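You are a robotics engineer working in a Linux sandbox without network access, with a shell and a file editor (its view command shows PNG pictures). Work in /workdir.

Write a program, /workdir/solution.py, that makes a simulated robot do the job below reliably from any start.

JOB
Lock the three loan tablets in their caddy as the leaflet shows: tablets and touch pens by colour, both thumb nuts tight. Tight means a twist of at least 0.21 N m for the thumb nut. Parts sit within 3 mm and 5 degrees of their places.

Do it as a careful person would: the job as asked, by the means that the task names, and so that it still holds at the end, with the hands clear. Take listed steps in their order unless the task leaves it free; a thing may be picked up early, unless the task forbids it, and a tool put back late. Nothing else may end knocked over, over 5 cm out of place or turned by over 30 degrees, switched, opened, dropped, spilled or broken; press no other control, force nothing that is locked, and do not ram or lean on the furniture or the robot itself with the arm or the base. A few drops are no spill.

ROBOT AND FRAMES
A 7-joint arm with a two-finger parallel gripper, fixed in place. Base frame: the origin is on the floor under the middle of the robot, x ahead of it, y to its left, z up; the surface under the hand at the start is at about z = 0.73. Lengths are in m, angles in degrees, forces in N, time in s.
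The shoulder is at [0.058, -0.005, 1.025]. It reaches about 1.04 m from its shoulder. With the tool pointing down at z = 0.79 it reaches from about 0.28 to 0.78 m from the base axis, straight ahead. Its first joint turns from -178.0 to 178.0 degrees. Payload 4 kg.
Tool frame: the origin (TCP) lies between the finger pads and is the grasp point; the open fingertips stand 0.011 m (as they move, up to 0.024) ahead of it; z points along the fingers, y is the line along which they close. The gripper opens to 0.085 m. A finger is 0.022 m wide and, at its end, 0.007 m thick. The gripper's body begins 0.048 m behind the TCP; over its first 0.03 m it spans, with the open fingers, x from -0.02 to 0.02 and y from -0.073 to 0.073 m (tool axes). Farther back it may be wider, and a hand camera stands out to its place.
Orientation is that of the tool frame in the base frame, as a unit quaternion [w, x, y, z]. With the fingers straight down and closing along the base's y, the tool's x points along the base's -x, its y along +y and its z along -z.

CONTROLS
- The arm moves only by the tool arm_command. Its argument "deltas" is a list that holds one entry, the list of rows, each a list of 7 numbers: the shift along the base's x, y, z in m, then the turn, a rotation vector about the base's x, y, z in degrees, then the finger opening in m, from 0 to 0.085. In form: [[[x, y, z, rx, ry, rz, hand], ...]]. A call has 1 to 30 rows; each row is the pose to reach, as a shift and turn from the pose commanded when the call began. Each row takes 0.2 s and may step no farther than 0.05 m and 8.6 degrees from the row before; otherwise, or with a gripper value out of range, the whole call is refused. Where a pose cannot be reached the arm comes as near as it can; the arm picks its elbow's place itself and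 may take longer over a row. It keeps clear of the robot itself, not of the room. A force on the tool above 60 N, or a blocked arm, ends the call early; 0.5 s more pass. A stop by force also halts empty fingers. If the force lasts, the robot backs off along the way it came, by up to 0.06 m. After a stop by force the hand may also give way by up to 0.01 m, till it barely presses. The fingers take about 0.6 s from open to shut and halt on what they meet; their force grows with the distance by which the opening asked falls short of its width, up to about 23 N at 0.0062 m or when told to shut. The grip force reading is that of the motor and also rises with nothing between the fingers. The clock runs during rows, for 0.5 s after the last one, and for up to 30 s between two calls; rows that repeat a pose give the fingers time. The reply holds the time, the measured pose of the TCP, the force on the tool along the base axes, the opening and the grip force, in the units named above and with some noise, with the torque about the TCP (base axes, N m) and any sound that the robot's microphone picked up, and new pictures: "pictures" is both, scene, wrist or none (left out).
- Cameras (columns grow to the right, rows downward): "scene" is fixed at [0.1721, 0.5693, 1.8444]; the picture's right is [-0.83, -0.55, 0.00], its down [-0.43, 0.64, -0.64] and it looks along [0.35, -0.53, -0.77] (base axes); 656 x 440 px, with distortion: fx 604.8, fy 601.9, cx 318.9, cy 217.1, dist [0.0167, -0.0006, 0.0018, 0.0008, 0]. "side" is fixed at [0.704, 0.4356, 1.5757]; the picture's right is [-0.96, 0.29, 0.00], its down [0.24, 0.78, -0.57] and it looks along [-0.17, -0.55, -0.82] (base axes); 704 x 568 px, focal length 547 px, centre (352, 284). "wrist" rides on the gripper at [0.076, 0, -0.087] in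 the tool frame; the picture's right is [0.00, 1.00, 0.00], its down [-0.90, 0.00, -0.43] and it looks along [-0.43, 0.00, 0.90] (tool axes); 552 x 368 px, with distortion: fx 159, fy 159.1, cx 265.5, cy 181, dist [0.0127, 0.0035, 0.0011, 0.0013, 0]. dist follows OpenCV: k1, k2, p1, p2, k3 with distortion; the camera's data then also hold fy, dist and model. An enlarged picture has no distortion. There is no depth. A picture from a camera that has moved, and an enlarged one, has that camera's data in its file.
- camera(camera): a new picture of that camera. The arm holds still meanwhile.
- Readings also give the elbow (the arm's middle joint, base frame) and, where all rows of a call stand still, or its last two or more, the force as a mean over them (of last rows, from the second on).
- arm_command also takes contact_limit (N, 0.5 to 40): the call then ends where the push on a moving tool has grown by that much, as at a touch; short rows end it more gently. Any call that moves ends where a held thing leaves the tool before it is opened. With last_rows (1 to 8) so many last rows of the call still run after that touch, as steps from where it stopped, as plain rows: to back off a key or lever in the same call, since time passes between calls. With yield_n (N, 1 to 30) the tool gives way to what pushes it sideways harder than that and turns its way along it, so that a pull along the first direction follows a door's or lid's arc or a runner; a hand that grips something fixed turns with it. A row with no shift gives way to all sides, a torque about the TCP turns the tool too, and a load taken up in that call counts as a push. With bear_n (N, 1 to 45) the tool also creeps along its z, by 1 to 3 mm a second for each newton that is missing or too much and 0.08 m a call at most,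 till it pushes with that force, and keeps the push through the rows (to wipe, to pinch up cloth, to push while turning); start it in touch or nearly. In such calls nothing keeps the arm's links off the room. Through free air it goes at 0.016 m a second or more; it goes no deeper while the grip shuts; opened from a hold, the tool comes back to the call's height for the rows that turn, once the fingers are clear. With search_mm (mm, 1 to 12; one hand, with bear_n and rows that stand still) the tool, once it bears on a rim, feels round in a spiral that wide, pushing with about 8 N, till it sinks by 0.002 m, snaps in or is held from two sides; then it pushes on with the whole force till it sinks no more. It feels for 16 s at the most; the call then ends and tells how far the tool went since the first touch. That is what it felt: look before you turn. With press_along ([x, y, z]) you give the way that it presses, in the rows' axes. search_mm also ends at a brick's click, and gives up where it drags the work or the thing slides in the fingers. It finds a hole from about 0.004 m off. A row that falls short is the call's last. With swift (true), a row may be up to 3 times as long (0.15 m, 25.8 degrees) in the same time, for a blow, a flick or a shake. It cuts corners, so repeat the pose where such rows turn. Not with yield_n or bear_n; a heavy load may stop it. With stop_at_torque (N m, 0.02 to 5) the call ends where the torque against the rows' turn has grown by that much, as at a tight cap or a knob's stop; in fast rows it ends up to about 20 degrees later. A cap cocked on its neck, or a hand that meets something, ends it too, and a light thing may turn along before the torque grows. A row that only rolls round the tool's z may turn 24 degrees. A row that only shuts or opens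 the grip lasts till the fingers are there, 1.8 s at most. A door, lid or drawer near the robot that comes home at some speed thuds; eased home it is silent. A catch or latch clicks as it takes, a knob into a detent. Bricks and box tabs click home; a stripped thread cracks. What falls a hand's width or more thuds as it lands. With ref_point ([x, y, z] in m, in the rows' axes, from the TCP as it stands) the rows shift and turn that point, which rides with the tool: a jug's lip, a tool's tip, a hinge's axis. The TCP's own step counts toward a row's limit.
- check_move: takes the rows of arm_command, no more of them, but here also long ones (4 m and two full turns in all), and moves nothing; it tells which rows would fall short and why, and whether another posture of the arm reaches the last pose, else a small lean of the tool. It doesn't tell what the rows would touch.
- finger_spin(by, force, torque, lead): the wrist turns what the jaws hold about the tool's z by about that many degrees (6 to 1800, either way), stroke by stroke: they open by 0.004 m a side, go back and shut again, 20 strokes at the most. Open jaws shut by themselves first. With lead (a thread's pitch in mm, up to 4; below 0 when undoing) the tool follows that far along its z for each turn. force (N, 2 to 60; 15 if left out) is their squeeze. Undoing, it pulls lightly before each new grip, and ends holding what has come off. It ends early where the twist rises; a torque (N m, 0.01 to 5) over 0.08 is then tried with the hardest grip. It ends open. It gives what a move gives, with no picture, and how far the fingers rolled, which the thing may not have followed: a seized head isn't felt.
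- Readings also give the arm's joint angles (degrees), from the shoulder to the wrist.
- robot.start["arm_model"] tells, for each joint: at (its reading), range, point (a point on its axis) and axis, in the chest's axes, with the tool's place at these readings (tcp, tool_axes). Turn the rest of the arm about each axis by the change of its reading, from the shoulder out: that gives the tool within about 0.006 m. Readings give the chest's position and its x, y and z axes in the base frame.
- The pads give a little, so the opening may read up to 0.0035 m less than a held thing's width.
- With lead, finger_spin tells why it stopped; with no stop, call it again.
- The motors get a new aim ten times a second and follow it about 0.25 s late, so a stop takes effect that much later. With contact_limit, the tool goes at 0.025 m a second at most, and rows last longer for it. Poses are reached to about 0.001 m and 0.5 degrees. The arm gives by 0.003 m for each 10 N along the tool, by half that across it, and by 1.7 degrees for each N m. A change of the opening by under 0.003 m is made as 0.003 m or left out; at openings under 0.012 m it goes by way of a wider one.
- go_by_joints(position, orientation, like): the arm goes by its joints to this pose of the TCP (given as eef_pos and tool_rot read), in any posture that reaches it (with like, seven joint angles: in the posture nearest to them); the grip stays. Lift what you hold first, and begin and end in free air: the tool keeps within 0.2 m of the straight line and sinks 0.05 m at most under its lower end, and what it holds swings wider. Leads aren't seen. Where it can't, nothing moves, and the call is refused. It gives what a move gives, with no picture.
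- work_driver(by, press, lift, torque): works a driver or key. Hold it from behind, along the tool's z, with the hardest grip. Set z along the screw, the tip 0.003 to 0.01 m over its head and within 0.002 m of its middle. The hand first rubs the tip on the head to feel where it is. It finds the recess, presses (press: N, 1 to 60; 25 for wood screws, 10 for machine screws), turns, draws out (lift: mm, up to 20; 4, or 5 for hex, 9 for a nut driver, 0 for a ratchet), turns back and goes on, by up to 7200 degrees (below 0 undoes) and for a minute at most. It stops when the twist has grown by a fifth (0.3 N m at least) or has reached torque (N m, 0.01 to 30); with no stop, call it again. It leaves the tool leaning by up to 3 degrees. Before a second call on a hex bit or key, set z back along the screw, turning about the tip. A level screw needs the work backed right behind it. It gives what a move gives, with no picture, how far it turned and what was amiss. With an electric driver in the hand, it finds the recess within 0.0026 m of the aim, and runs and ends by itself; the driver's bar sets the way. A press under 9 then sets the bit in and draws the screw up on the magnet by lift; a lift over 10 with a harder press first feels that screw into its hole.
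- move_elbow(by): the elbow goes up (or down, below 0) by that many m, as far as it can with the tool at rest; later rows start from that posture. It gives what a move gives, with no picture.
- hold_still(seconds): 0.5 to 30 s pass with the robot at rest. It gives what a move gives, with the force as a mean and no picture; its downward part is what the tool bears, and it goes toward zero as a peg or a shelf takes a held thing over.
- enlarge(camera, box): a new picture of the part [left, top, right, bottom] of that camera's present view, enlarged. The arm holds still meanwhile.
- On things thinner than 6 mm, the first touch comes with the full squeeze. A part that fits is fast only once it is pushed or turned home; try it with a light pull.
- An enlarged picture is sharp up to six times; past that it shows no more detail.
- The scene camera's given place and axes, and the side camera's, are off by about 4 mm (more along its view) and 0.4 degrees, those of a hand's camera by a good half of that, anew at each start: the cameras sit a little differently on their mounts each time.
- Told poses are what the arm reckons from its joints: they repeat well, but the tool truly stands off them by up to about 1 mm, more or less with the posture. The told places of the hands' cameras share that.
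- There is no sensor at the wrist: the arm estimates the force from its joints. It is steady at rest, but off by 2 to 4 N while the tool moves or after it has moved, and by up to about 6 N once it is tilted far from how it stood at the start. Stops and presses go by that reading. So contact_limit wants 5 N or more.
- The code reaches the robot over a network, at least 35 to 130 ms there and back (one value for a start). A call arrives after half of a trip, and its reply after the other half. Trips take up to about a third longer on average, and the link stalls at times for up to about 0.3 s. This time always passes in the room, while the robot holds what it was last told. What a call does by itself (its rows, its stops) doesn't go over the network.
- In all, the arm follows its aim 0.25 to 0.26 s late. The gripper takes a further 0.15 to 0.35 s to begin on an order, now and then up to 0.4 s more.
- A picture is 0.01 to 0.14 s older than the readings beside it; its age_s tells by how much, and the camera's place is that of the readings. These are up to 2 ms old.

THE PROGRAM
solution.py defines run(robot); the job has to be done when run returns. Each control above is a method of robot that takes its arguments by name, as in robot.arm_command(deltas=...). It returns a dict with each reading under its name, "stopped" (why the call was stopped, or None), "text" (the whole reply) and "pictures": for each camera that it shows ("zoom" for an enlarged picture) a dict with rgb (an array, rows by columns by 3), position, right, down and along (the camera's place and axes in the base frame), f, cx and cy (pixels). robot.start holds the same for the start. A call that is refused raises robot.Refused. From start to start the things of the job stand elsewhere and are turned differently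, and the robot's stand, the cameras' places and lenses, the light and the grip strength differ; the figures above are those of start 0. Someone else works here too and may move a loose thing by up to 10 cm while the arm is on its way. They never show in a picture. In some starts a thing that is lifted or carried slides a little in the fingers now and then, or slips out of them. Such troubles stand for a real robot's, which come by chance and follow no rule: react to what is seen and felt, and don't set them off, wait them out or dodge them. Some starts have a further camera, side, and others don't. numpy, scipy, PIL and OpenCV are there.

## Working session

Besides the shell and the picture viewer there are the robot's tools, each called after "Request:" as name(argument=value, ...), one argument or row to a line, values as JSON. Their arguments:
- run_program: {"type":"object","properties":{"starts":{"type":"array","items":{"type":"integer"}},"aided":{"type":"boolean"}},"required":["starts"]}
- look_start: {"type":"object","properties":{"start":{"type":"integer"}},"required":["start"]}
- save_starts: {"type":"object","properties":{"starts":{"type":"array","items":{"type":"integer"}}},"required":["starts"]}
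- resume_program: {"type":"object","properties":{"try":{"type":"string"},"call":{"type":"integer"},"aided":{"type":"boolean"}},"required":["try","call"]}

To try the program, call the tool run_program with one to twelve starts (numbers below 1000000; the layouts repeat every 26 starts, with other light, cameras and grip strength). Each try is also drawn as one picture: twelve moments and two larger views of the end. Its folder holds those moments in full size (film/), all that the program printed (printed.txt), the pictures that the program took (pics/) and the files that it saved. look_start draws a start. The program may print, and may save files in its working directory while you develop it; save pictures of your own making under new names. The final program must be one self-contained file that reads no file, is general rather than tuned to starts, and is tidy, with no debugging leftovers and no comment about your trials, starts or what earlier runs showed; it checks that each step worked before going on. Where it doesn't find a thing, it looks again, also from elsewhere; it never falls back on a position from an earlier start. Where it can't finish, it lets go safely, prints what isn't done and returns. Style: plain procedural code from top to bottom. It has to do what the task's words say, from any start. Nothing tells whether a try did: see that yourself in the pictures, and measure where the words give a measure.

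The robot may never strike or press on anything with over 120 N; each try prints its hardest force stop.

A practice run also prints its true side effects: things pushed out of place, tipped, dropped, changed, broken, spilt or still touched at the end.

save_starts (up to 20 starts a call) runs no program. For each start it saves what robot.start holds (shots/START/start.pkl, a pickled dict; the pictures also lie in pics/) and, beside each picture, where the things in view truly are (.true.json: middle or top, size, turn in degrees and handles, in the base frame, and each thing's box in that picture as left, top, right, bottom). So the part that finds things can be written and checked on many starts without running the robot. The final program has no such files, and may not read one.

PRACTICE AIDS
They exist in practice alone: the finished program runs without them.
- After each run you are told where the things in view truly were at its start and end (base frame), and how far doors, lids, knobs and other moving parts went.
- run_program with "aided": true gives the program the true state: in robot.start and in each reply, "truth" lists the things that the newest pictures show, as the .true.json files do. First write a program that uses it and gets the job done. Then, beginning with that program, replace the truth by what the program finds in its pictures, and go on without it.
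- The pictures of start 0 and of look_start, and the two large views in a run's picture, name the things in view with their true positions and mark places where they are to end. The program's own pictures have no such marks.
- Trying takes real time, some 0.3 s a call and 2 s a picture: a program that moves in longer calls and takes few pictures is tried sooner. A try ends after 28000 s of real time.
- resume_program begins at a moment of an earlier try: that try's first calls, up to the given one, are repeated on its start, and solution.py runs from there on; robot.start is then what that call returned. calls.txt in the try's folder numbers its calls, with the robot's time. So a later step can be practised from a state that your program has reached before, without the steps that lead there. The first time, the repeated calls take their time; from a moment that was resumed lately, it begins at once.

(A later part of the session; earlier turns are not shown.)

```bash
cd /workdir && cat src/a_head.py src/b_solids.py src/e_motion.py
```

```text
"""Locks the three loan tablets in their caddy, in the leaflet's order.

Dividers, tablets, touch pens, sleeves, lock bar, thumb nuts: each part is found with the hand
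camera, gripped in a way that keeps the hand clear of its neighbours, lowered into its place by
feel and checked in a picture.  Lengths are in metres, angles in degrees, poses are 4 x 4 matrices.
"""
from contextlib import suppress
from functools import lru_cache
from itertools import chain, product
from types import SimpleNamespace as Record

import cv2
import numpy as np
from numpy.linalg import inv, norm
from scipy.optimize import least_squares
from scipy.spatial.transform import Rotation

# The robot.
SHOULDER = np.array([0.06, 0.0, 1.025])
UPPER_ARM, FOREARM, HAND = 0.4208, 0.3143, 0.3095
FINGERTIP = 0.0232                      # how far the nearly shut fingers end ahead of the TCP
PAD = 0.011                             # half the width of a finger
WIDE = 0.085
# A finger's outline: distance back from its tip, thickness, half width.
FINGER = np.array([[0.000, 0.007, 0.011], [0.010, 0.008, 0.011], [0.013, 0.013, 0.012],
                   [0.034, 0.015, 0.0135], [0.039, 0.023, 0.0195], [0.050, 0.031, 0.0195],
                   [0.088, 0.061, 0.0195], [0.104, 0.061, 0.0195]])

# The table and the caddy.  The caddy's frame lies in the middle of its slots, on its top face,
# with x along the slots, away from the pen holes.
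TABLE = 0.730
BASE_HEIGHT = 0.026
SLOT_DEPTH = 0.020
COLOUR_ROWS = {"pink": 0.04, "teal": 0.0, "yellow": -0.04}
DIVIDER_ROWS = (-0.06, 0.06, -0.02, 0.02)
PEN_HOLES = -0.128
POST_ROWS = (-0.088, 0.088)
POST_SHOULDER, POST_TOP = 0.084, 0.143
PITCH, THREAD = 0.00125, 0.007          # a nut goes down this far in one turn, and in all
TIGHT = 0.28                            # the twist (N m) that a nut is to bear: 0.21 and a margin
CLEAR = TABLE + BASE_HEIGHT + POST_TOP + 0.022      # whatever is above this height passes over everything

# The rack.  Its frame lies on the table under the middle tablet, with y towards the dividers.
RACK_FLOOR, RACK_TOP = 0.004, 0.0273
RACK_NEAR, RACK_LEFT = -0.1165, 0.1565    # its end towards the robot and its side towards the pens
KIT_RADIUS = 0.55                       # what lies farther from the rack belongs to other kits
DRAW_OUT = 0.035                        # a part that has risen this far is out of its slot
RACK_TABLETS = (0.0325, 0.0, -0.0325)
RACK_DIVIDERS = (0.1457, 0.1187, 0.0917, 0.0647)
RACK_PENS = ((0.025, 0.2045), (0.065, 0.2045), (0.105, 0.2045))

# The parts.  A part's frame lies in the middle of its underside.  Each kind has its size, the turns
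# at which it can be gripped, the finger opening to take it with, how deep and how far off its middle
# it may be gripped (best first), how far it goes down after meeting its slot or post, and how much of
# that way may be left when it stops, as it may have slid down in the fingers.
ANY_TURN = tuple(range(0, 360, 15))
DIVIDER = Record(name="divider", size=(0.160, 0.004, 0.085), corner=0.013, turns=(0, 180), opening=0.012,
                 depths=(0.026, 0.021, 0.015, 0.009), offsets=(0, -0.006, -0.012, -0.018), leans=(0, -7, 7, -14, 14, -18, 18),
                 entry=SLOT_DEPTH, slack=0.003)
TABLET = Record(name="tablet", size=(0.213, 0.007, 0.138), corner=0.008, turns=(0, 180), opening=0.016,
                depths=(0.030, 0.024, 0.018), offsets=(0,), leans=(0,), entry=SLOT_DEPTH, slack=0.003)
PEN = Record(name="touch pen", size=(0.009, 0.009, 0.110), turns=ANY_TURN, opening=0.017,
             depths=(0.028, 0.020, 0.014, 0.010), offsets=(0, -0.004), leans=(0,), entry=SLOT_DEPTH, slack=0.015)
SLEEVE = Record(name="sleeve", size=(0.018, 0.018, 0.036), turns=ANY_TURN, opening=0.028,
                depths=(0.022, 0.015, 0.010), offsets=(0, -0.004, -0.008), leans=(0,), entry=0.059, slack=0.018)
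BAR = Record(name="lock bar", size=(0.204, 0.024, 0.012), turns=(0, 180), opening=0.034,
             depths=(0.0095,), offsets=(0, -0.01, 0.01, -0.02, 0.02, -0.03, 0.03), leans=(0, -4, 4, -8, 8),
             entry=0.023, slack=0.003)
NUT = Record(name="thumb nut", size=(0.030, 0.030, 0.014), turns=ANY_TURN, opening=0.040,
             depths=(0.0115,), offsets=(0,), leans=(0,), entry=0.011, slack=0.0015)
PLATES = (DIVIDER, TABLET)
PEN_TIP = 0.0135                        # the length of a pen's dark cone
NUT_HUB, NUT_WHEEL = 0.004, 0.009       # the height of the hub under a nut's wheel, and that of the wheel's middle

# Weights on the logarithms of red, green and blue whose sum is higher inside an edge than outside it.
# Those of the colours add up to nought, so that shadows make no edge.
TONES = {"dark": (-0.33, -0.34, -0.33), "light": (0.33, 0.34, 0.33), "pink": (0.5, -1.0, 0.5),
         "teal": (-1.0, 0.6, 0.4), "yellow": (0.3, 0.7, -1.0), "red": (1.0, -0.7, -0.3),
         "wood": (1.0, 0.0, -1.0), "grey": (-1.0, 0.0, 1.0),
         "pale": (-0.8, 0.2, 1.2)}

# What the program knows about the robot and the room; run() fills it.
world = Record()


class Setback(Exception):
    """A step did not work out; the message says what was seen or felt."""


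class Lost(Setback):
    """A part was not found anywhere."""


# ------------------------------------------------------------------------------------------- poses

def pose(x=0.0, y=0.0, z=0.0, yaw=0.0, pitch=0.0, roll=0.0):
    angles = np.radians([yaw, pitch, roll])
    (sy, sp, sr), (cy, cp, cr) = np.sin(angles).tolist(), np.cos(angles).tolist()
    return np.array([[cy * cp, cy * sp * sr - sy * cr, cy * sp * cr + sy * sr, x],
                     [sy * cp, sy * sp * sr + cy * cr, sy * sp * cr - cy * sr, y],
                     [-sp, cp * sr, cp * cr, z],
                     [0, 0, 0, 1]])


def apply(frame, points):
    return np.asarray(points) @ frame[:3, :3].T + frame[:3, 3]


def shifted(frame, shift):
    moved = frame.copy()
    moved[:3, 3] += shift
    return moved


def raised(frame, height):
    return shifted(frame, [0, 0, height])


def wrap(angle):
    return (angle + 180) % 360 - 180


def heading(frame):
    """The turn of a frame about the vertical; for the tool, the side on which its camera is."""
    side = frame[:2, 1] * np.sign(frame[2, 2])
    return np.degrees(np.arctan2(-side[0], side[1]))


def upright(frame):
    return frame[2, 2] > np.cos(np.radians(4))


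def bearing(point):
    return np.degrees(np.arctan2(point[1] - SHOULDER[1], point[0] - SHOULDER[0]))


def radius(point):
    return norm(point[:2] - SHOULDER[:2])


def direction(angle):
    return np.array([np.cos(np.radians(angle)), np.sin(np.radians(angle)), 0.0])


def tool_down(yaw, tilt=0.0, lean=0.0):
    """The tool pointing down, tilted to point towards its camera's side and leaned across its jaws."""
    return pose(yaw=yaw, roll=lean) @ pose(pitch=-tilt, roll=180)


# ------------------------------------------------------------------------------------------ solids
# A solid is (frame, low corners, high corners): one or more boxes in one frame.

def gripper_boxes(opening, with_camera=True):
    """The gripper in the tool's frame, its fingers cut into slices."""
    tip = FINGERTIP - 1.7 * opening ** 2
    boxes = [(-0.02, -0.043, -0.08, 0.02, 0.043, -0.062), (-0.038, -0.045, -0.2, 0.038, 0.045, -0.08)]
    if with_camera:
        boxes.append((0.03, -0.03, -0.13, 0.1, 0.03, -0.075))
    for back in np.arange(0, FINGER[-1, 0], 0.004):
        thickness, half = (np.interp(back, FINGER[:, 0], FINGER[:, column]) for column in (1, 2))
        inner = opening / 2 * np.interp(back, (0.05, 0.09), (1, 0.3))
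        boxes += [(-half, inner, tip - back - 0.004, half, inner + thickness, tip - back),
                  (-half, -inner - thickness, tip - back - 0.004, half, -inner, tip - back)]
    return np.array(boxes)[:, :3], np.array(boxes)[:, 3:]


@lru_cache
def gripper_points(opening):
    """Points on the front faces of the gripper's boxes, and on the edges of the long ones."""
    points = []
    for low, high in zip(*gripper_boxes(opening)):
        xs, ys, zs = (np.linspace(end, start, int((end - start) / 0.008 + 1.9)) for start, end in zip(low, high))
        points += [*product(xs, ys, zs[:1]), *product(xs[[0, -1]], ys[[0, -1]], zs[1:-1])]
    return np.array(points)


def block(frame, size):
    return frame, np.array(size) * [-0.5, -0.5, 0], np.array(size) * [0.5, 0.5, 1]


def corners(frame, size):
    return apply(frame, np.array(list(product((-0.5, 0.5), (-0.5, 0.5), (0, 1)))) * size)


def middle_of(kind, frame):
    return apply(frame, (0, 0, kind.size[2] / 2))


def furniture():
    """The rack, the pen holder, the shelf behind them and the two leaning leaflets."""
    if world.rack is None:
        return []
    return [(world.rack, [RACK_NEAR, -0.05, 0], [-RACK_NEAR, RACK_LEFT, RACK_TOP]),
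            (world.rack, [0.005, 0.19, 0], [0.125, 0.22, 0.03]),
            (world.rack, [0.175, -1, 0], [0.45, 0.09, 0.08]),
            (world.rack @ pose(0.18, 0, 0.08, pitch=25), [0, -1, 0], [0.15, 0.045, 0.36]),
            (world.rack @ pose(pitch=25), [0, 0.285, 0], [0.2, 0.7, 0.36])]


def caddy(base):
    """The base with its posts."""
    solids = [block(base @ pose(-0.014, 0, -BASE_HEIGHT), (0.264, 0.208, BASE_HEIGHT))]
    for row in POST_ROWS:
        solids += [block(base @ pose(0, row), (0.015, 0.015, POST_SHOULDER)), block(base @ pose(0, row), (0.008, 0.008, POST_TOP))]
    return solids


def place_of(part):
    return world.base @ part.seat if part.seated else part.pose


def surroundings(but=None):
    """Everything known to stand in the room, except one part."""
    known = [part for part in world.parts if part is not but and part is not world.held and place_of(part) is not None]
    return furniture() + ([] if world.base is None else caddy(world.base)) + [block(place_of(part), part.kind.size) for part in known]


def blockers(view, but=None):
    """Everything that may hide something from the hand camera."""
    held = [] if world.held is None else [block(view.tool @ inv(world.hold), world.held.kind.size)]
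    return [*surroundings(but), *held, (view.tool, *gripper_boxes(world.gap, with_camera=False))]


def clearance(points, solids):
    """The least distance from the points to the solids."""
    least = np.inf
    for frame, low, high in solids:
        local = frame[:3, :3].T @ (points - frame[:3, 3]).T
        outside = np.maximum(np.maximum(np.array(low)[:, None] - local, local - np.array(high)[:, None]), 0)
        least = min(least, (outside * outside).sum(0).min())
    return np.sqrt(least)


def ground(point):
    """The height of what is under a point: the rack, the caddy's base or the table."""
    for solid, height in ((furniture()[0], RACK_TOP), (caddy(world.base)[0], BASE_HEIGHT)):
        if clearance(np.array([[*point[:2], world.table + 0.01]]), [solid]) == 0:
            return world.table + height
    return world.table


# ------------------------------------------------------------------------------------------ moving

def posture(tool):
    """The joint angles for a pose of the tool with the elbow on top, or None if it is out of easy reach."""
    wrist = apply(tool, (0, 0, -HAND))
    span = norm(wrist - SHOULDER)
    if not 0.275 < span < 0.725:
        return None
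    rise = np.arcsin((wrist[2] - SHOULDER[2]) / span) + np.arccos((UPPER_ARM ** 2 + span ** 2 - FOREARM ** 2) / (2 * UPPER_ARM * span))
    shoulder = 90 - np.degrees(rise)
    elbow = np.degrees(np.arccos((span ** 2 - UPPER_ARM ** 2 - FOREARM ** 2) / (2 * UPPER_ARM * FOREARM)))
    hand = pose(yaw=bearing(wrist), pitch=shoulder + elbow).T @ tool
    swivel, bend, roll = np.degrees([np.arctan2(-hand[1, 2], hand[0, 2]), np.arccos(hand[2, 2]), np.arctan2(hand[2, 1], hand[2, 0])])
    if abs(swivel) > 90:
        swivel, bend, roll = wrap(swivel + 180), -bend, wrap(roll + 180)
    if not -50 < bend < 110 or abs(roll) > 170:
        return None
    return [bearing(wrist), shoulder, 0.0, elbow, swivel, bend, roll]


def body(kind=None, hold=None):
    """Points of the gripper and of a part in it, by default the one that it holds, in the tool's frame."""
    if kind is None and world.held is None:
        return gripper_points(world.opening)
    if kind is None:
        kind, hold = world.held.kind, world.hold
    return np.vstack([gripper_points(kind.opening), corners(inv(hold), kind.size)])


def lifted(tool, points):
    """The pose raised until the points pass over everything, leaned towards the robot if its reach asks for it."""
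    placed_points = apply(tool, points)
    foot = placed_points[placed_points[:, 2] < placed_points[:, 2].min() + 0.001].mean(0)
    pivot = pose(*foot, bearing(foot))
    for lean in range(0, 31, 3):
        leaned = pivot @ pose(pitch=-lean) @ inv(pivot) @ tool
        leaned = raised(leaned, max(0, CLEAR - apply(leaned, points)[:, 2].min()))
        if posture(leaned) is not None:
            return leaned
    return raised(tool, max(0, CLEAR - foot[2]))


def room(tool):
    """How far, up to 0.02, the gripper keeps from the furniture in a pose; below nought if out of reach."""
    return -1.0 if posture(tool) is None else min(0.02, clearance(apply(tool, body()), furniture()))


def note(reply):
    """Keeps the readings of a reply."""
    world.tool = pose(*reply["eef_pos"])
    world.tool[:3, :3] = Rotation.from_quat(np.roll(reply["tool_rot"], -1)).as_matrix()
    world.gap, world.joints = reply["finger_gap"], reply["joint angles"]
    return reply


def turn_between(start, end):
    return Rotation.from_matrix(end[:3, :3] @ start[:3, :3].T).as_rotvec(degrees=True)


def blend(start, end, share):
    frame = shifted(start, share * (end - start)[:3, 3])
    frame[:3, :3] = Rotation.from_rotvec(share * turn_between(start, end), degrees=True).as_matrix() @ start[:3, :3]
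    return frame


def send(poses, bound=False, **options):
    """One call of the arm through these poses; tells why it was stopped, if it was.

    Half of what the tool then misses is made up for in the next call, unless it is bound by something."""
    rows = [[*(frame - world.aim)[:3, 3], *turn_between(world.aim, frame), world.opening] for frame in poses]
    reply = note(world.robot.arm_command(deltas=[np.array(rows).tolist()], **options))
    bound = bound or world.held is not None and world.held.seated
    world.aim = world.tool if reply["stopped"] or "bear_n" in options else blend(poses[-1], world.tool, 0 if bound else 0.5)
    return reply["stopped"]


def glide(path, step, **options):
    """Takes the tool along a path, given as a function from 0 to 1, starting and ending softly."""
    samples = [path(share) for share in np.linspace(0, 1, 13)]
    rows = 1.6 * 12 * max(max(norm((end - start)[:3, 3]) / step, norm(turn_between(start, end)) / 7.5)
                          for start, end in zip(samples, samples[1:]))
    calls = int(rows / 28) + 1
    shares = (1 - np.cos(np.linspace(0, np.pi, int(rows / calls) + 3)[1:])) / 2
    for call in range(calls):
        stopped = send([path((call + share) / calls) for share in (*shares, 1)], **options)
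        if stopped:
            return stopped
    return None


def arc(start, end, inward=0.0):
    """The path between two poses round the robot, with the wrist turning the way that it can."""
    ends = [np.array([bearing(frame[:3, 3]), radius(frame[:3, 3]), frame[2, 3], wrap(heading(frame) - bearing(frame[:3, 3]))])
            for frame in (start, end)]
    attitudes = [pose(yaw=-heading(frame)) @ shifted(frame, -frame[:3, 3]) for frame in (start, end)]

    def path(share):
        angle, distance, height, turn = ends[0] + share * (ends[1] - ends[0])
        place = SHOULDER + (distance - inward * np.sin(np.pi * share)) * direction(angle)
        return pose(*place[:2], height, angle + turn) @ blend(*attitudes, share)

    return path


def move(target, step=0.03, inward=0.0, **options):
    """Moves through free air."""
    for bulge in (inward, 0.0):
        stopped = glide(arc(world.aim, target, bulge), step, **options)
        if stopped:
            raise Setback(f"the arm was stopped on its way ({stopped})")
        if norm((world.tool - target)[:3, 3]) < 0.002 and norm(turn_between(world.tool, target)) < 1.5:
            return
    if norm((world.tool - target)[:3, 3]) > 0.005 or norm(turn_between(world.tool, target)) > 3:
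        raise Setback("the arm fell short of its pose")


def travel(target):
    """Goes up, across above everything and down to a pose."""
    start, end = lifted(world.aim, body()), lifted(target, body())
    if start[2, 3] > world.aim[2, 3] + 0.002:
        move(start)
    inward = max((0, 0.04, 0.08, -0.04, 0.14),
                 key=lambda bulge: min(room(arc(start, end, bulge)(share)) for share in np.linspace(0.1, 0.9, 9)))
    move(end, inward=inward)
    if end[2, 3] > target[2, 3] + 0.0005:
        move(target, 0.02)


def set_fingers(opening):
    world.opening = opening
    return send([world.aim] * 3)


def high_pose(angle, distance=0.42, tilt=25):
    return pose(*(SHOULDER + distance * direction(angle))[:2], 1.17) @ tool_down(angle, tilt)


def straighten_arm():
    """Brings the empty hand high up, with the elbow on top and the wrist in the middle of its range."""
    with suppress(Setback):
        move(raised(world.aim, np.clip(1.1 - world.aim[2, 3], 0, CLEAR + 0.06 - apply(world.aim, body())[:, 2].min()).clip(0)))
    target = high_pose(bearing(world.tool[:3, 3]), tilt=10)
    orientation = np.roll(Rotation.from_matrix(target[:3, :3]).as_quat(), 1)
    note(world.robot.go_by_joints(position=target[:3, 3].tolist(), orientation=orientation.tolist(), like=posture(target)))
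    world.aim = world.tool


def look_at(point, yaw=None, tilt=10, height=1.06):
    """Takes the camera as nearly over a point as the arm can."""
    angle = bearing(point)
    turn = 0 if yaw is None else wrap(2 * (yaw - angle)) / 2
    if world.held is None:
        world.opening, tilts = WIDE, (tilt, -10, 0, 20, 30, 40)
    else:
        tilts = (np.degrees(np.arcsin(world.hold[2, 0])),)
    choices = product((0, 0.03, 0.06, 0.1, 0.15, 0.2, -0.04, -0.08, -0.14), tilts, (1, 0.5, 0))
    for back, slope, share in sorted(choices, key=lambda choice: 900 * abs(choice[0]) + abs(choice[1] - tilt) - choice[2] * abs(turn)):
        camera = pose(*(point - back * direction(angle))[:2], height)
        tool = camera @ tool_down(angle + share * turn, slope) @ pose(*-CAMERA_MOUNT[:3, 3])
        tool = raised(tool, max(0, CLEAR - apply(tool, body())[:, 2].min()))
        if room(tool) >= 0.02:
            return travel(tool)
    raise Setback("the camera cannot be brought over the place")
```

```bash
cd /workdir && cat src/g_steps.py
```

```text
# ---------------------------------------------------------------------------------- choosing a grip

def grip_poses(kind, tilt, depth, offset, lean):
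    """The tool in a part's frame as it takes the part, and once the part has lined up with the pads."""
    sine = np.sin(np.radians(tilt))
    anchor = -0.012 * sine          # the point of the fingertip's edge that is over the offset
    height = kind.size[2] - depth + PAD * abs(sine) + anchor * sine + kind.opening / 2 * abs(np.sin(np.radians(lean)))
    return [pose(offset, 0, height) @ tool_down(0, tilt, roll) @ pose(-anchor, 0, -FINGERTIP) for roll in (lean, 0)]


def ease(kind, frame, hold, rise, solids):
    """Rates a grip on a part that is to rise straight up from a pose.

    The rating is the room round the gripper in mm, up to 4, less a little for an awkward arm."""
    low, high = frame @ hold, raised(frame @ hold, rise)
    joints = posture(low)
    if joints is None or posture(high) is None:
        return -np.inf
    top = lifted(high, body(kind, hold))
    lean = norm(turn_between(high, top))
    if posture(top) is None:
        return -np.inf
    tools = [low] + [blend(high, top, share) for share in (0.15, 0.3, 0.5) if lean > 1]
    points = np.vstack([apply(tool, gripper_points(kind.opening)) for tool in tools])
    room_left = clearance(points, solids) * (points[:, 2].min() > world.table - 0.0005)
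    return 1000 * min(room_left, 0.004) - (joints[6] / 170) ** 2 - max(0, 20 - joints[5]) / 50 - lean / 30


def near(solids, frame):
    return [solid for solid in solids if clearance(raised(frame, 0.05)[None, :3, 3], [solid]) < 0.22]


def ease_in_caddy(part, turn, hold, solids):
    sweep = (0, -30, -60) if part.kind is NUT else (0,)
    return min(ease(part.kind, world.base @ part.seat @ pose(yaw=turn + more), hold, part.kind.entry + 0.012, solids) for more in sweep)


def grip_choices(kind, frame):
    """Tilts, depths, offsets and leans.  A fallen pen or sleeve is taken aslant, with the corners of the pads."""
    if frame[2, 2] > 0.7:
        return list(product((0, 8, -8, 16, -16, 24, 32, 40), kind.depths, kind.offsets, kind.leans))
    tilts = np.radians([45, 55, 65] if kind in (PEN, SLEEVE) else [])
    offsets = (PAD + 0.012 * np.sin(tilts)) * np.cos(tilts) - kind.size[1] / 2 + 0.0007
    return [(way * np.degrees(tilt), kind.depths[0] + 0.008, -way * offset, 0) for tilt, offset in zip(tilts, offsets) for way in (1, -1)]


def choose_grip(part, frame):
    """The grip that has most room on the part both in this pose and in the caddy, or None if there is none."""
    kind = part.kind
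    at_start, at_seat = (near(surroundings(part), place) for place in (frame, world.base @ part.seat))

    def cost(choice):
        tilt, depth, offset, lean = choice
        return 0.015 * abs(tilt) + 3 * (1 - depth / kind.depths[0]) ** 2 + 60 * (kind.depths[0] - depth) + 35 * abs(offset) + 0.05 * abs(lean)

    best = Record(rating=-np.inf, ease=-np.inf)
    for choice in sorted(grip_choices(kind, frame), key=cost):
        if best.rating > 4 - cost(choice):
            break
        taking, hold = grip_poses(kind, *choice)
        starts = {turn: ease(kind, frame @ pose(yaw=turn), taking, DRAW_OUT, at_start) for turn in kind.turns}
        if max(starts.values()) - cost(choice) <= best.rating or max(starts.values()) < 0.1:
            continue
        seats = {turn: ease_in_caddy(part, turn, hold, at_seat) for turn in kind.turns}
        if kind is TABLET or part.seated:
            start = seat = max(kind.turns, key=lambda turn: min(starts[turn], seats[turn]))
        else:
            start, seat = max(starts, key=starts.get), max(seats, key=seats.get)
        least = min(starts[start], seats[seat])
        if least - cost(choice) > best.rating and least >= 0.1:
            best = Record(rating=least - cost(choice), ease=least, choice=choice, start=start, seat=seat, taking=taking, hold=hold)
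    return best if best.ease > 0 else None


# ------------------------------------------------------------------------------ taking and fitting

def holding(kind):
    return abs(world.gap - kind.size[1]) < 0.003


def carry_to(frame):
    """The pose of the tool that puts the held part into a pose."""
    return frame @ world.hold


def height_over(frame):
    """How far the held part is above a pose."""
    return world.tool[2, 3] - carry_to(frame)[2, 3]


def seat_of(part):
    """The pose that the held part is to have in the caddy."""
    return world.base @ part.seat @ pose(yaw=world.grip.seat)


def close_on(frame, tool):
    """Shuts the fingers on a part, and notes by how much the tool has missed its pose in the part's frame."""
    world.hold = shifted(world.grip.hold, (inv(frame) @ world.tool - tool)[:3, 3] * [1, 0, 1])
    set_fingers(0.0)


def grasp(part, grip):
    """Grips a part, after a last look between the fingers if it stands upright."""
    kind, rise = part.kind, grip.choice[1] + 0.014
    world.opening, world.grip = kind.opening, grip
    across = part.pose[:3, :3] @ direction(grip.start + 90)
    back = [0, 0, 1] - across * across[2]
    travel(shifted(part.pose @ pose(yaw=grip.start) @ grip.taking, rise * back))
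    if upright(part.pose):
        view = take_view(top_of(kind, part.pose))
        found = fit_part(view, part, part.pose, blockers(view, part), 0.003, 0 if kind is DIVIDER else 0.004)
        if found.share > 0.55:
            part.pose = found.pose
        elif found.share < 0.3 and not part.seated:
            raise Setback("it is no longer where it was")
    frame = part.pose @ pose(yaw=grip.start)
    move(shifted(frame @ grip.taking, (rise - 0.008) * back), 0.005)
    move(frame @ grip.taking, 0.004, contact_limit=8)
    close_on(frame, grip.taking)
    if world.gap < kind.size[1] - 0.003:
        raise Setback("the fingers shut on nothing")
    world.held, part.fell = part, None


def lift(part):
    """Draws the held part up.  Leaning jaws are first centred on it, so that it does not jam in its slot."""
    _, depth, _, lean = world.grip.choice
    aside = 0.6 * depth * np.tan(np.radians(lean)) * (part.kind in PLATES)
    frame = part.pose @ pose(yaw=world.grip.start)
    stopped = glide(lambda share: raised(frame @ pose(0, aside * min(1, 6 * share)) @ world.grip.taking, share * DRAW_OUT), 0.005)
    if stopped or not holding(part.kind):
        raise Setback(f"it did not come up flat between the fingers ({stopped})")
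    move(lifted(world.aim, body()), 0.02)


def let_go():
    """Opens the fingers a little and draws them straight up."""
    kind, world.held = world.held.kind, None
    set_fingers(kind.opening)
    move(raised(world.aim, kind.depths[0] + 0.01), 0.01)
    move(lifted(world.aim, body()))


def push(poses, **options):
    """Takes the held part through poses until it meets something; tells whether it did."""
    stopped = send([carry_to(frame) for frame in poses], **options)
    if not holding(world.held.kind):
        raise Setback("it has left the fingers")
    return bool(stopped)


def lower(frame, step):
    """Lowers the held part towards a pose until it meets something; how far above the pose it then is."""
    glide(arc(world.aim, carry_to(frame)), step, contact_limit=8)
    if not holding(world.held.kind):
        raise Setback("it has left the fingers")
    return height_over(frame)


def wiggle_down(start, depth, across, along=0.0):
    """Lowers the held part from a pose by some depth, wiggling it so that it finds its opening."""
    phases = np.arange(1, 31) * np.pi / 3
    swell = np.minimum(1, np.minimum(phases, phases[-1] - phases) / np.pi)
    return not push([raised(start @ pose(size * along * np.cos(phase), size * across * np.sin(phase)), -depth * phase / phases[-1])
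                     for phase, size in zip(phases, swell)], contact_limit=12)


def slot_in(kind, seat):
    """Puts one corner of the held plate into its slot, draws it against the slot's end and lowers the rest."""
    half, slope = kind.size[0] / 2, np.degrees(0.0056 / kind.size[0])

    def cornered(depth, shift, share=1.0):
        return seat @ pose(shift - half, 0, SLOT_DEPTH - depth, pitch=-share * slope) @ pose(half)

    stations = [cornered(0.0035, 0.002), cornered(0.0035, -0.0022), cornered(0.011, -0.0018), cornered(0.013, 0, 0)]
    move(carry_to(cornered(-0.016, 0.002)), 0.004)
    if lower(cornered(-0.002, 0.002), 0.002) > 0.002 or not wiggle_down(cornered(-0.002, 0.002), 0.0055, 0.002):
        return
    if not push([blend(start, end, share) for start, end in zip(stations, stations[1:]) for share in np.linspace(0, 1, 8)[1:]], contact_limit=12):
        lower(seat, 0.002)


def square_up(part, stand):
    """Stands the held plate on a flat place, grips it anew and sees where its end is."""
    move(carry_to(raised(stand, 0.022)), 0.004)
    lower(stand, 0.002)
    stand = stand @ pose((inv(stand) @ world.tool @ inv(world.hold))[0, 3])
    set_fingers(part.kind.opening)
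    move(stand @ world.grip.hold, 0.003)
    close_on(stand, world.grip.hold)
    if not holding(part.kind):
        raise Setback("it has left the fingers")
    frame = world.tool @ inv(world.hold)
    view = take_view(top_of(part.kind, frame)[2:], 0.02)
    frame = frame @ pose(overhang(view, part, frame, 1))
    found = fit(view, plate_end(part.kind, part.colour or "light", seen_from(view, frame), 1)[0], frame, (0.01, 0, 0, 0, 0, 0), reach=0.0015)
    if found.support > 0.7:
        world.hold = inv(found.pose) @ world.tool
    move(raised(world.aim, 0.016), 0.004)


def insert_plate(part):
    for shift in (0, 0, 0, 0.002, -0.002):
        seat = seat_of(part)
        slot_in(part.kind, seat @ pose(shift))
        if height_over(seat) < part.kind.slack:
            return
        move(carry_to(raised(seat, SLOT_DEPTH + 0.022)), 0.004)
        square_up(part, raised(shifted(seat, world.base[:3, 1] * (0.009 if part.seat[1, 3] <= 0 else -0.009)), SLOT_DEPTH))
        if not track_base(0.0015):
            break
    raise Setback("it does not go into its slot")


def work_down(frame, entry):
    """Lowers the held part into a pose, wiggling it into its opening and past any ledge on the way."""
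    move(carry_to(raised(frame, entry + 0.016)), 0.004)
    left = entry + 0.002 + lower(raised(frame, entry + 0.002), 0.002)
    for _ in range(2):
        if left > 0.001 and wiggle_down(raised(frame, left), min(0.006, left), 0.0015, 0.0015):
            left = lower(frame, 0.003)
    for _ in range(4):
        if world.held.kind in (SLEEVE, BAR) and world.held.kind.slack < height_over(frame) < entry - 0.005:
            push([world.aim @ inv(world.hold)] * 3, search_mm=2, bear_n=6, press_along=[0, 0, -1])
    return height_over(frame)


def insert_peg(part):
    """Lowers a pen into its hole or a part over its post, trying along the pads where it lands on the rim."""
    kind = part.kind
    bottom = THREAD if kind is NUT else 0
    for shift in (0, 0.002, -0.002, 0.004, -0.004, 0.006, -0.006, 0.008, -0.008)[:9 if kind is PEN else 3]:
        if work_down(seat_of(part) @ pose(shift, 0, bottom), kind.entry - bottom) < kind.slack:
            return
    raise Setback("it does not go in")


def insert(part):
    """Brings the held part over its place and lowers it in."""
    for _ in range(2):
        travel(carry_to(raised(seat_of(part), part.kind.entry + 0.018)))
        if track_base(0.0015):
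            break
        find_base()
        if ease_in_caddy(part, world.grip.seat, world.hold, surroundings(part)) < 0.1:
            put_back(part)
            raise Setback("the base has been moved to where this grip does not do")
    (insert_plate if part.kind in PLATES else insert_peg)(part)
    part.seated, part.rise = True, np.clip(height_over(seat_of(part)), 0, THREAD) if part.kind is NUT else 0


def put_back(part):
    """Puts the held part down where it was taken from."""
    frame = part.pose @ pose(yaw=world.grip.start)
    travel(carry_to(raised(frame, DRAW_OUT + 0.01)))
    if part.kind.name in LOOSE_PATCHES or not upright(frame):
        lower(frame, 0.002)
    else:
        for shift in (0, 0.003, -0.003, 0.006, -0.006):
            if work_down(frame @ pose(shift), RACK_TOP - RACK_FLOOR) < 0.01:
                break
    part.fell = frame[:3, 3]
    let_go()


# -------------------------------------------------------------------------------- tightening a nut

def stroke_of(part):
    """The angles between which the tool has room and reach to turn round the nut's post."""
    seat, ends = world.base @ part.seat, []
    solids = near(surroundings(part), seat)
    for way in (5, -5):
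        angle = world.grip.seat
        while abs(angle - world.grip.seat) < 80 and ease(NUT, seat @ pose(yaw=angle + way), world.hold, THREAD, solids) > 0.1:
            angle += way
        ends.append(angle)
    return ends


def angle_round(seat, near_angle):
    """How the tool is turned round a post."""
    return near_angle + wrap(heading(inv(seat) @ world.aim @ inv(world.hold)) - near_angle)


def turn_round(seat, angle, height, **options):
    """Turns the tool round a post to an angle, as it goes to a height above the nut's seat.

    Tells whether the twist stopped it."""
    start = np.array([(world.aim - carry_to(seat))[2, 3], angle_round(seat, angle)])

    def path(share):
        rise, turn = start + share * ([height, angle] - start)
        return carry_to(seat @ pose(z=rise, yaw=turn))

    stopped = glide(path, 0.03, **options)
    if stopped and "torque" not in stopped:
        raise Setback(f"the hand was stopped as it turned ({stopped})")
    if norm((world.tool @ inv(world.hold) - seat)[:2, 3]) > 0.004:
        raise Setback("the post is no longer where it was")
    return bool(stopped)


def pads_slip(seat, start):
    """Turns the nut in small steps.  If it stays behind, the pads ride over its corners and the fingers part."""
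    gaps = [world.gap]
    for step in range(6, 43, 6):
        turn_round(seat, start - step, 0)
        gaps.append(world.gap)
    return (gaps - np.minimum.accumulate(gaps)).max() > 0.00055


def screw_down(part):
    """Turns the held nut down its post stroke by stroke.

    It is tight when it bears the twist, and again right at the start of the next stroke, or when it holds
    against the slipping pads of the hardest grip, which takes more.  The twist reads the worse the more the
    tool is tilted, so the limit is raised whenever it is reached by a nut that still has to be running free."""
    seat, (start, end) = world.base @ part.seat, stroke_of(part)
    limit, borne, slipping = TIGHT + 0.4 * abs(world.hold[2, 0]), False, False
    while part.rise > -0.005:
        angle = angle_round(seat, end)
        resisted = turn_round(seat, end, max(0, part.rise - PITCH * (angle - end) / 360), stop_at_torque=limit)
        stroke = angle - angle_round(seat, end)
        part.rise -= PITCH * max(stroke, 15) / 360
        if slipping or borne and resisted and stroke < 20:
            part.tight = True
            return
        borne = resisted and part.rise < 0.002
        if resisted and not borne:
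            limit += 0.1
        set_fingers(NUT.opening)
        turn_round(seat, start, max(0, part.rise))
        set_fingers(0.0)
        if not holding(NUT):
            raise Setback("it is no longer on its post")
        slipping = part.rise < 0 and not resisted and pads_slip(seat, start)
    raise Setback("it does not come tight")
```

```bash
cd /workdir && cat src/g_tumbled.py src/h_run.py
```

```text
# ------------------------------------------------------ parts that have fallen or lie out of reach

def table_top():
    return pose(), [-2, -2, 0], [2, 2, world.table]


def scoop_of(turn, tilt, depth, offset, lean):
    """A grip on the top edge of a fallen divider: the jaws come aslant, the lower pad under the edge.

    As they shut and rise, the divider swings up on its bottom edge until it lies between the pads."""
    slant, deepest = np.radians(lean), depth + PAD * abs(np.sin(np.radians(tilt)))
    opening = max(DIVIDER.opening, (0.006 + deepest * np.sin(slant)) / np.cos(slant))
    edge, tool = pose(offset, 0, DIVIDER.size[2]), pose(z=-depth) @ tool_down(turn, tilt) @ pose(z=-FINGERTIP)
    taking = edge @ pose(0, DIVIDER.size[1] / 2, roll=lean) @ pose(0, 0.0012 - opening / 2) @ tool
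    return Record(opening=round(opening, 3), lean=lean, deepest=deepest, taking=taking, hold=pose(yaw=turn) @ edge @ tool, seat=None)


def scoop_path(frame, grip, share):
    """The tool on its way in (share from -1 to 0) and on its way up (0 to 1)."""
    if share < 0:
        return shifted(frame @ grip.taking, -share * (grip.deepest + 0.006) * (frame @ pose(roll=grip.lean))[:3, 2])
    swing = apply(pose(roll=share * grip.lean), (0, 0, 0.075)) - (0, 0, 0.075)
    return raised(shifted(frame @ grip.taking, frame[:3, :3] @ swing * [0.8, 0.8, 1]), 0.004 * share)


def choose_scoop(part):
    """The best grip by which a fallen divider can be stood on the rack, with the grip that it gets there, or None."""
    frame, stand = part.pose, world.rack @ pose(0, RACK_DIVIDERS[0] - 0.01, RACK_TOP)
    solids, at_stand = near(surroundings(part), frame) + [table_top()], near(surroundings(part), stand)
    overhangs = clearance(apply(frame, [(0, 0.007, DIVIDER.size[2] - 0.002)]), solids) > 0.001
    next_grip = choose_grip(part, stand) if overhangs else None
    if next_grip is None:
        return None
    stand = stand @ pose(yaw=next_grip.start)

    def cost(choice):
        _, tilt, depth, offset, lean = choice
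        return 0.02 * abs(tilt) + 250 * (0.013 - depth) + 50 * abs(offset) + 0.01 * lean

    slope = np.degrees(np.arcsin(frame[2, 2]))
    leans = [lean for lean in (0, 20, 40, 50, 58) if 30 < slope + lean < 110]
    best = None
    for choice in sorted(product((0, 180), range(-32, 33, 8), (0.013, 0.009), np.arange(-4, 5) * 0.006, leans), key=cost):
        if best is not None and best.rating > 4 - cost(choice):
            break
        grip = scoop_of(*choice)
        tools = [scoop_path(frame, grip, share) for share in (0, -1, 0.5, 1)]
        if any(posture(tool) is None for tool in tools) or clearance(apply(tools[0], gripper_points(grip.opening)[::5]), solids) < 0.001:
            continue
        grip.ease = 1000 * clearance(np.vstack([apply(tool, gripper_points(grip.opening)) for tool in tools]), solids)
        grip.rating, grip.stand, grip.next, grip.choice = min(grip.ease, 4) - cost(choice), stand, next_grip, choice
        if grip.ease > 1 and (best is None or grip.rating > best.rating) and ease(DIVIDER, stand, grip.hold, DRAW_OUT, at_stand) > 0.1:
            best = grip
    return best


def scoop(part, grip):
    """Picks up a fallen divider and changes to the usual grip, as if it had come from the rack's outer slot."""
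    frame, world.opening = part.pose, grip.opening
    travel(scoop_path(frame, grip, -1))
    move(scoop_path(frame, grip, 0), 0.002, contact_limit=8)
    set_fingers(0.0)
    stopped = glide(lambda share: scoop_path(frame, grip, share), 0.003, bound=True)
    move(raised(world.aim, 0.015), 0.003)
    if stopped or not holding(DIVIDER):
        raise Setback("it did not come up between the fingers")
    world.held, world.hold, world.grip = part, grip.hold, grip.next
    part.pose, part.fell = world.rack @ pose(0, RACK_DIVIDERS[0], RACK_FLOOR), None
    travel(carry_to(raised(grip.stand, 0.022)))
    square_up(part, grip.stand)


def choose_tipping(part):
    """The best grip by which a nut is tipped a quarter turn: from hub up onto its rim, or from its rim upright."""
    wheel, axis = apply(part.pose, (0, 0, NUT_WHEEL)), part.pose[:3, 2]
    solids, hub_up = near(surroundings(part), part.pose), axis[2] < -0.7
    height, off_middle = (NUT.size[0] / 2, 0.0085) if hub_up else (NUT_WHEEL, -0.001)
    best = None
    for yaw, tilt, way in product(ANY_TURN if hub_up else [np.degrees(np.arctan2(axis[1], axis[0]))], (50, 58, 65), (1, -1)):
        level = inv(part.pose) @ pose(*wheel, yaw)
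        tipped = pose(*wheel[:2], ground(wheel) + height, yaw, -90) @ inv(level)
        hold = level @ tool_down(90 + 90 * way, way * tilt) @ pose(way * off_middle, 0, 0.004 - FINGERTIP)
        rating = min(ease(NUT, frame, hold, DRAW_OUT, solids) for frame in (part.pose, tipped))
        if rating > (0.1 + 2 * hub_up if best is None else best.ease):
            best = Record(ease=rating, choice=(tilt, 0.02, 0, 0), start=0, seat=None, stand=tipped, taking=hold, hold=hold)
    return best


def layer(part, inset, spacing, level):
    """Points all over the most level section of a part, short of its rim; level 0 is its middle and 1 its upper face."""
    size, up = np.array(part.kind.size), np.arange(3) == abs(part.pose[2, :3]).argmax()
    halves = np.maximum(size / 2 - inset, 0) * ~up
    grid = np.array(list(product(*[np.linspace(-half, half, int(2 * half / spacing + 1.99)) for half in halves])))
    return apply(part.pose, grid + (0, 0, size[2] / 2) + level * up * np.sign(part.pose[2, :3]) * size / 2)


def slide_of(part, along, across, turn):
    """The motion of the room, as a function from 0 to 1, that slides a part along and across itself and turns it."""
    axis = part.pose[:3, np.argmax(part.kind.size)]
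    level = pose(*middle_of(part.kind, part.pose), np.degrees(np.arctan2(axis[1], axis[0])))
    return lambda share: level @ pose(share * along, share * across, yaw=share * turn) @ inv(level)


def choose_press(part, slide, solids):
    """The pose in which the shut fingers press on a part to slide it, or None.

    They press far back, so that the part's front edge does not catch on a slot."""
    middle = middle_of(part.kind, part.pose)
    way = apply(slide(1), middle) - middle
    spots = [spot for spot in layer(part, 0.007, 0.015, 1)
             if all(ground(apply(slide(share), spot)) == ground(middle) for share in (0, 1))]

    def cost(choice):
        spot, turn, tilt = choice
        ahead, aside = (spot - middle) @ way, np.cross(spot - middle, way)[2]
        return (2 * ahead + abs(aside)) / (norm(way) + 0.001) + 0.0005 * abs(tilt) + 0.00003 * abs(turn)

    for spot, turn, tilt in sorted(product(spots, range(-150, 151, 30), (0, 10, -10, 20, -20, 30)), key=cost):
        tool = pose(*spot) @ tool_down(bearing(spot) + turn, tilt) @ pose(PAD * np.sign(tilt), 0, -FINGERTIP)
        tools = [slide(share) @ tool for share in (0, 0.5, 1)]
        if all(posture(frame) is not None and clearance(apply(frame, gripper_points(0.0)), solids) > 0.0025 for frame in tools):
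            return tool
    return None


def plan_grip(part):
    grip = choose_grip(part, part.pose)
    if grip is None and part.kind in (DIVIDER, NUT) and not upright(part.pose):
        return choose_scoop(part) if part.kind is DIVIDER else choose_tipping(part)
    return grip


def make_room(part):
    """Slides a part by the shortest free way to where it can be gripped."""
    start, middle = part.pose, middle_of(part.kind, part.pose)
    solids, points = near(surroundings(part), start), layer(part, 0.003, 0.005, 0)
    steps = [(0, *values, *-np.array(values)) for values in ((0.02, 0.04, 0.06, 0.08, 0.11), (0.015, 0.03, 0.045, 0.06, 0.08), (15, 30, 45, 60, 90))]
    for motion in sorted(product(*steps), key=lambda motion: abs(motion[0]) + abs(motion[1]) + abs(motion[2]) / 700)[1:]:
        slide = slide_of(part, *motion)
        if any(ground(apply(slide(1), middle) + 0.012 * direction(angle)) != ground(middle) for angle in (0, 90, 180, 270)):
            continue
        if any(clearance(apply(slide(share), points), solids) < 0.0008 for share in (1, 0.5, 0.25, 0.75, 0.12, 0.37, 0.62, 0.87)):
            continue
        part.pose = slide(1) @ start
        grip = plan_grip(part)
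        part.pose = start
        tool = choose_press(part, slide, solids) if grip is not None and grip.ease > 2.5 else None
        if tool is not None:
            world.opening = 0.0
            travel(raised(tool, 0.015))
            glide(arc(world.aim, raised(tool, -0.004)), 0.002, bound=True)
            glide(lambda share: raised(slide(share) @ tool, -0.004), 0.003, bound=True, contact_limit=25)
            part.pose = world.tool @ inv(tool) @ start
            return move(raised(world.aim, 0.03), 0.005)
    raise Setback("there is no room or reach to grip it")


# ------------------------------------------------------------------------------------------ the job

def parts_of(kind):
    return [part for part in world.parts if part.kind is kind]


def name_of(part):
    return f"{part.colour} {part.kind.name}" if part.colour else part.kind.name


def is_done(part):
    """Whether a part sits upright in its seat, as it was last seen, and tight if it is a nut."""
    if not part.seated or part.kind is NUT:
        return part.tight
    return norm((part.pose - world.base @ part.seat)[:2, 3]) < 0.0045


def recover(part):
    """Gets the hand free and clear after a setback.  A plate or pen that is still held stays in the hand."""
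    send([world.aim] * 3)
    if world.held is not None and (part.seated or not holding(part.kind)):
        world.held, part.fell = None, world.tool[:3, 3]
    if world.held is None and world.opening < part.kind.opening:
        set_fingers(part.kind.opening)
    with suppress(Setback):
        move(raised(world.aim, np.clip(CLEAR - apply(world.aim, body())[:, 2].min(), 0, 0.05)), 0.005)
        move(lifted(world.aim, body()), 0.02)
    if world.held is not None and part.kind.name in LOOSE_PATCHES:
        put_back(part)
    if world.held is None:
        straighten_arm()


def locate_neighbours(part):
    """Finds the other loose parts that are not known yet, so that the hand can keep clear of them."""
    for other in world.parts:
        if other.kind.name in LOOSE_PATCHES and other.pose is None and other is not part:
            with suppress(Setback):
                locate(other)


def fit_in(part):
    """Takes a part, unless it is in the hand already, and puts it into its seat.

    A nut that has turned over is only tipped, and a part that cannot be gripped is only slid clear."""
    if world.held is None:
        grip = plan_grip(part)
        if grip is None and part.seated:
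            raise Setback("there is no room or reach to grip it")
        if grip is None:
            return make_room(part)
        if part.kind is DIVIDER and grip.seat is None:
            scoop(part, grip)
        else:
            grasp(part, grip)
            if not part.seated:
                lift(part)
            elif part.kind is not NUT:
                lower(seat_of(part), 0.002)
    if world.grip.seat is None:
        part.pose = world.grip.stand
        return put_back(part)
    if not part.seated:
        insert(part)
    if part.kind is NUT:
        screw_down(part)
    let_go()


def install(part):
    """Sees to it that a part sits in its seat, whatever it takes from where the part is now."""
    trouble, searches = None, 0
    for tries_left in range(9, -1, -1):
        try:
            if trouble is not None:
                recover(part)
            trouble = None
            if world.held is None:
                if part.kind.name in LOOSE_PATCHES and not part.seated:
                    locate_neighbours(part)
                locate(part)
                if is_done(part):
                    return
                if not upright(part.pose):
                    locate_neighbours(part)
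            if tries_left:
                fit_in(part)
        except (Setback, world.robot.Refused) as setback:
            trouble, searches = setback, searches + isinstance(setback, Lost)
            print(f"{name_of(part)}: {setback}")
            if searches == 2:
                break
    raise Setback(f"{name_of(part)}: {trouble or 'it does not stay in its place'}")


def list_parts():
    """The parts in the leaflet's order, each with its seat in the caddy's frame."""
    bar_height = POST_SHOULDER + SLEEVE.size[2]
    seats = [(DIVIDER, None, pose(0, row, -SLOT_DEPTH)) for row in DIVIDER_ROWS]
    seats += [(TABLET, colour, pose(0, row, -SLOT_DEPTH)) for colour, row in COLOUR_ROWS.items()]
    seats += [(PEN, colour, pose(PEN_HOLES, row, -SLOT_DEPTH)) for colour, row in COLOUR_ROWS.items()]
    seats += [(SLEEVE, None, pose(0, row, POST_SHOULDER)) for row in POST_ROWS]
    seats += [(BAR, None, pose(z=bar_height, yaw=90))]
    seats += [(NUT, None, pose(0, row, bar_height + BAR.size[2])) for row in POST_ROWS]
    return [Record(kind=kind, colour=colour, seat=seat, pose=None, fell=None, seated=False, tight=False, rise=THREAD * (kind is NUT))
            for kind, colour, seat in seats]


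def begin(robot):
    picture = robot.camera(camera="wrist")["pictures"]["wrist"]
    note(robot.start)
    world.robot, world.aim, world.opening = robot, world.tool, WIDE
    world.camera_bias = (told_camera(picture) @ inv(CAMERA_MOUNT) - world.tool)[:3, 3]
    world.lens, world.picture_size = lens_of(picture), np.shape(picture["rgb"])[1::-1]
    world.eye, world.table, world.views = CAMERA_MOUNT, TABLE, []
    world.rack = world.base = world.held = world.hold = world.grip = None
    world.parts = list_parts()


def prepare():
    """Finds the base and the rack and how the hand camera sits."""
    for attempt in range(3):
        try:
            straighten_arm()
            find_base()
            calibrate()
            return find_rack()
        except (Setback, world.robot.Refused) as setback:
            if attempt == 2:
                raise
            print(f"Looking again, as {setback}")


def stand_down():
    """Puts down what is still in the hand and takes the hand out of the way."""
    with suppress(Setback, world.robot.Refused):
        if world.held is not None:
            recover(world.held)
        if world.held is not None:
            put_back(world.held)
    with suppress(Setback, world.robot.Refused):
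        if world.held is not None:
            let_go()
        straighten_arm()


def run(robot):
    begin(robot)
    slotted = parts_of(DIVIDER) + parts_of(TABLET) + parts_of(PEN)
    try:
        prepare()
        # The tablets are checked again before the bar goes over them, and the pens at the very end.
        for part in slotted + parts_of(TABLET) + world.parts[len(slotted):] + parts_of(PEN):
            install(part)
        print("Done: the tablets are locked in their caddy.")
    except (Setback, robot.Refused) as setback:
        stand_down()
        print(f"Stopped at {setback}.")
        print("Not done:", ", ".join(name_of(part) for part in world.parts if not is_done(part)))
```

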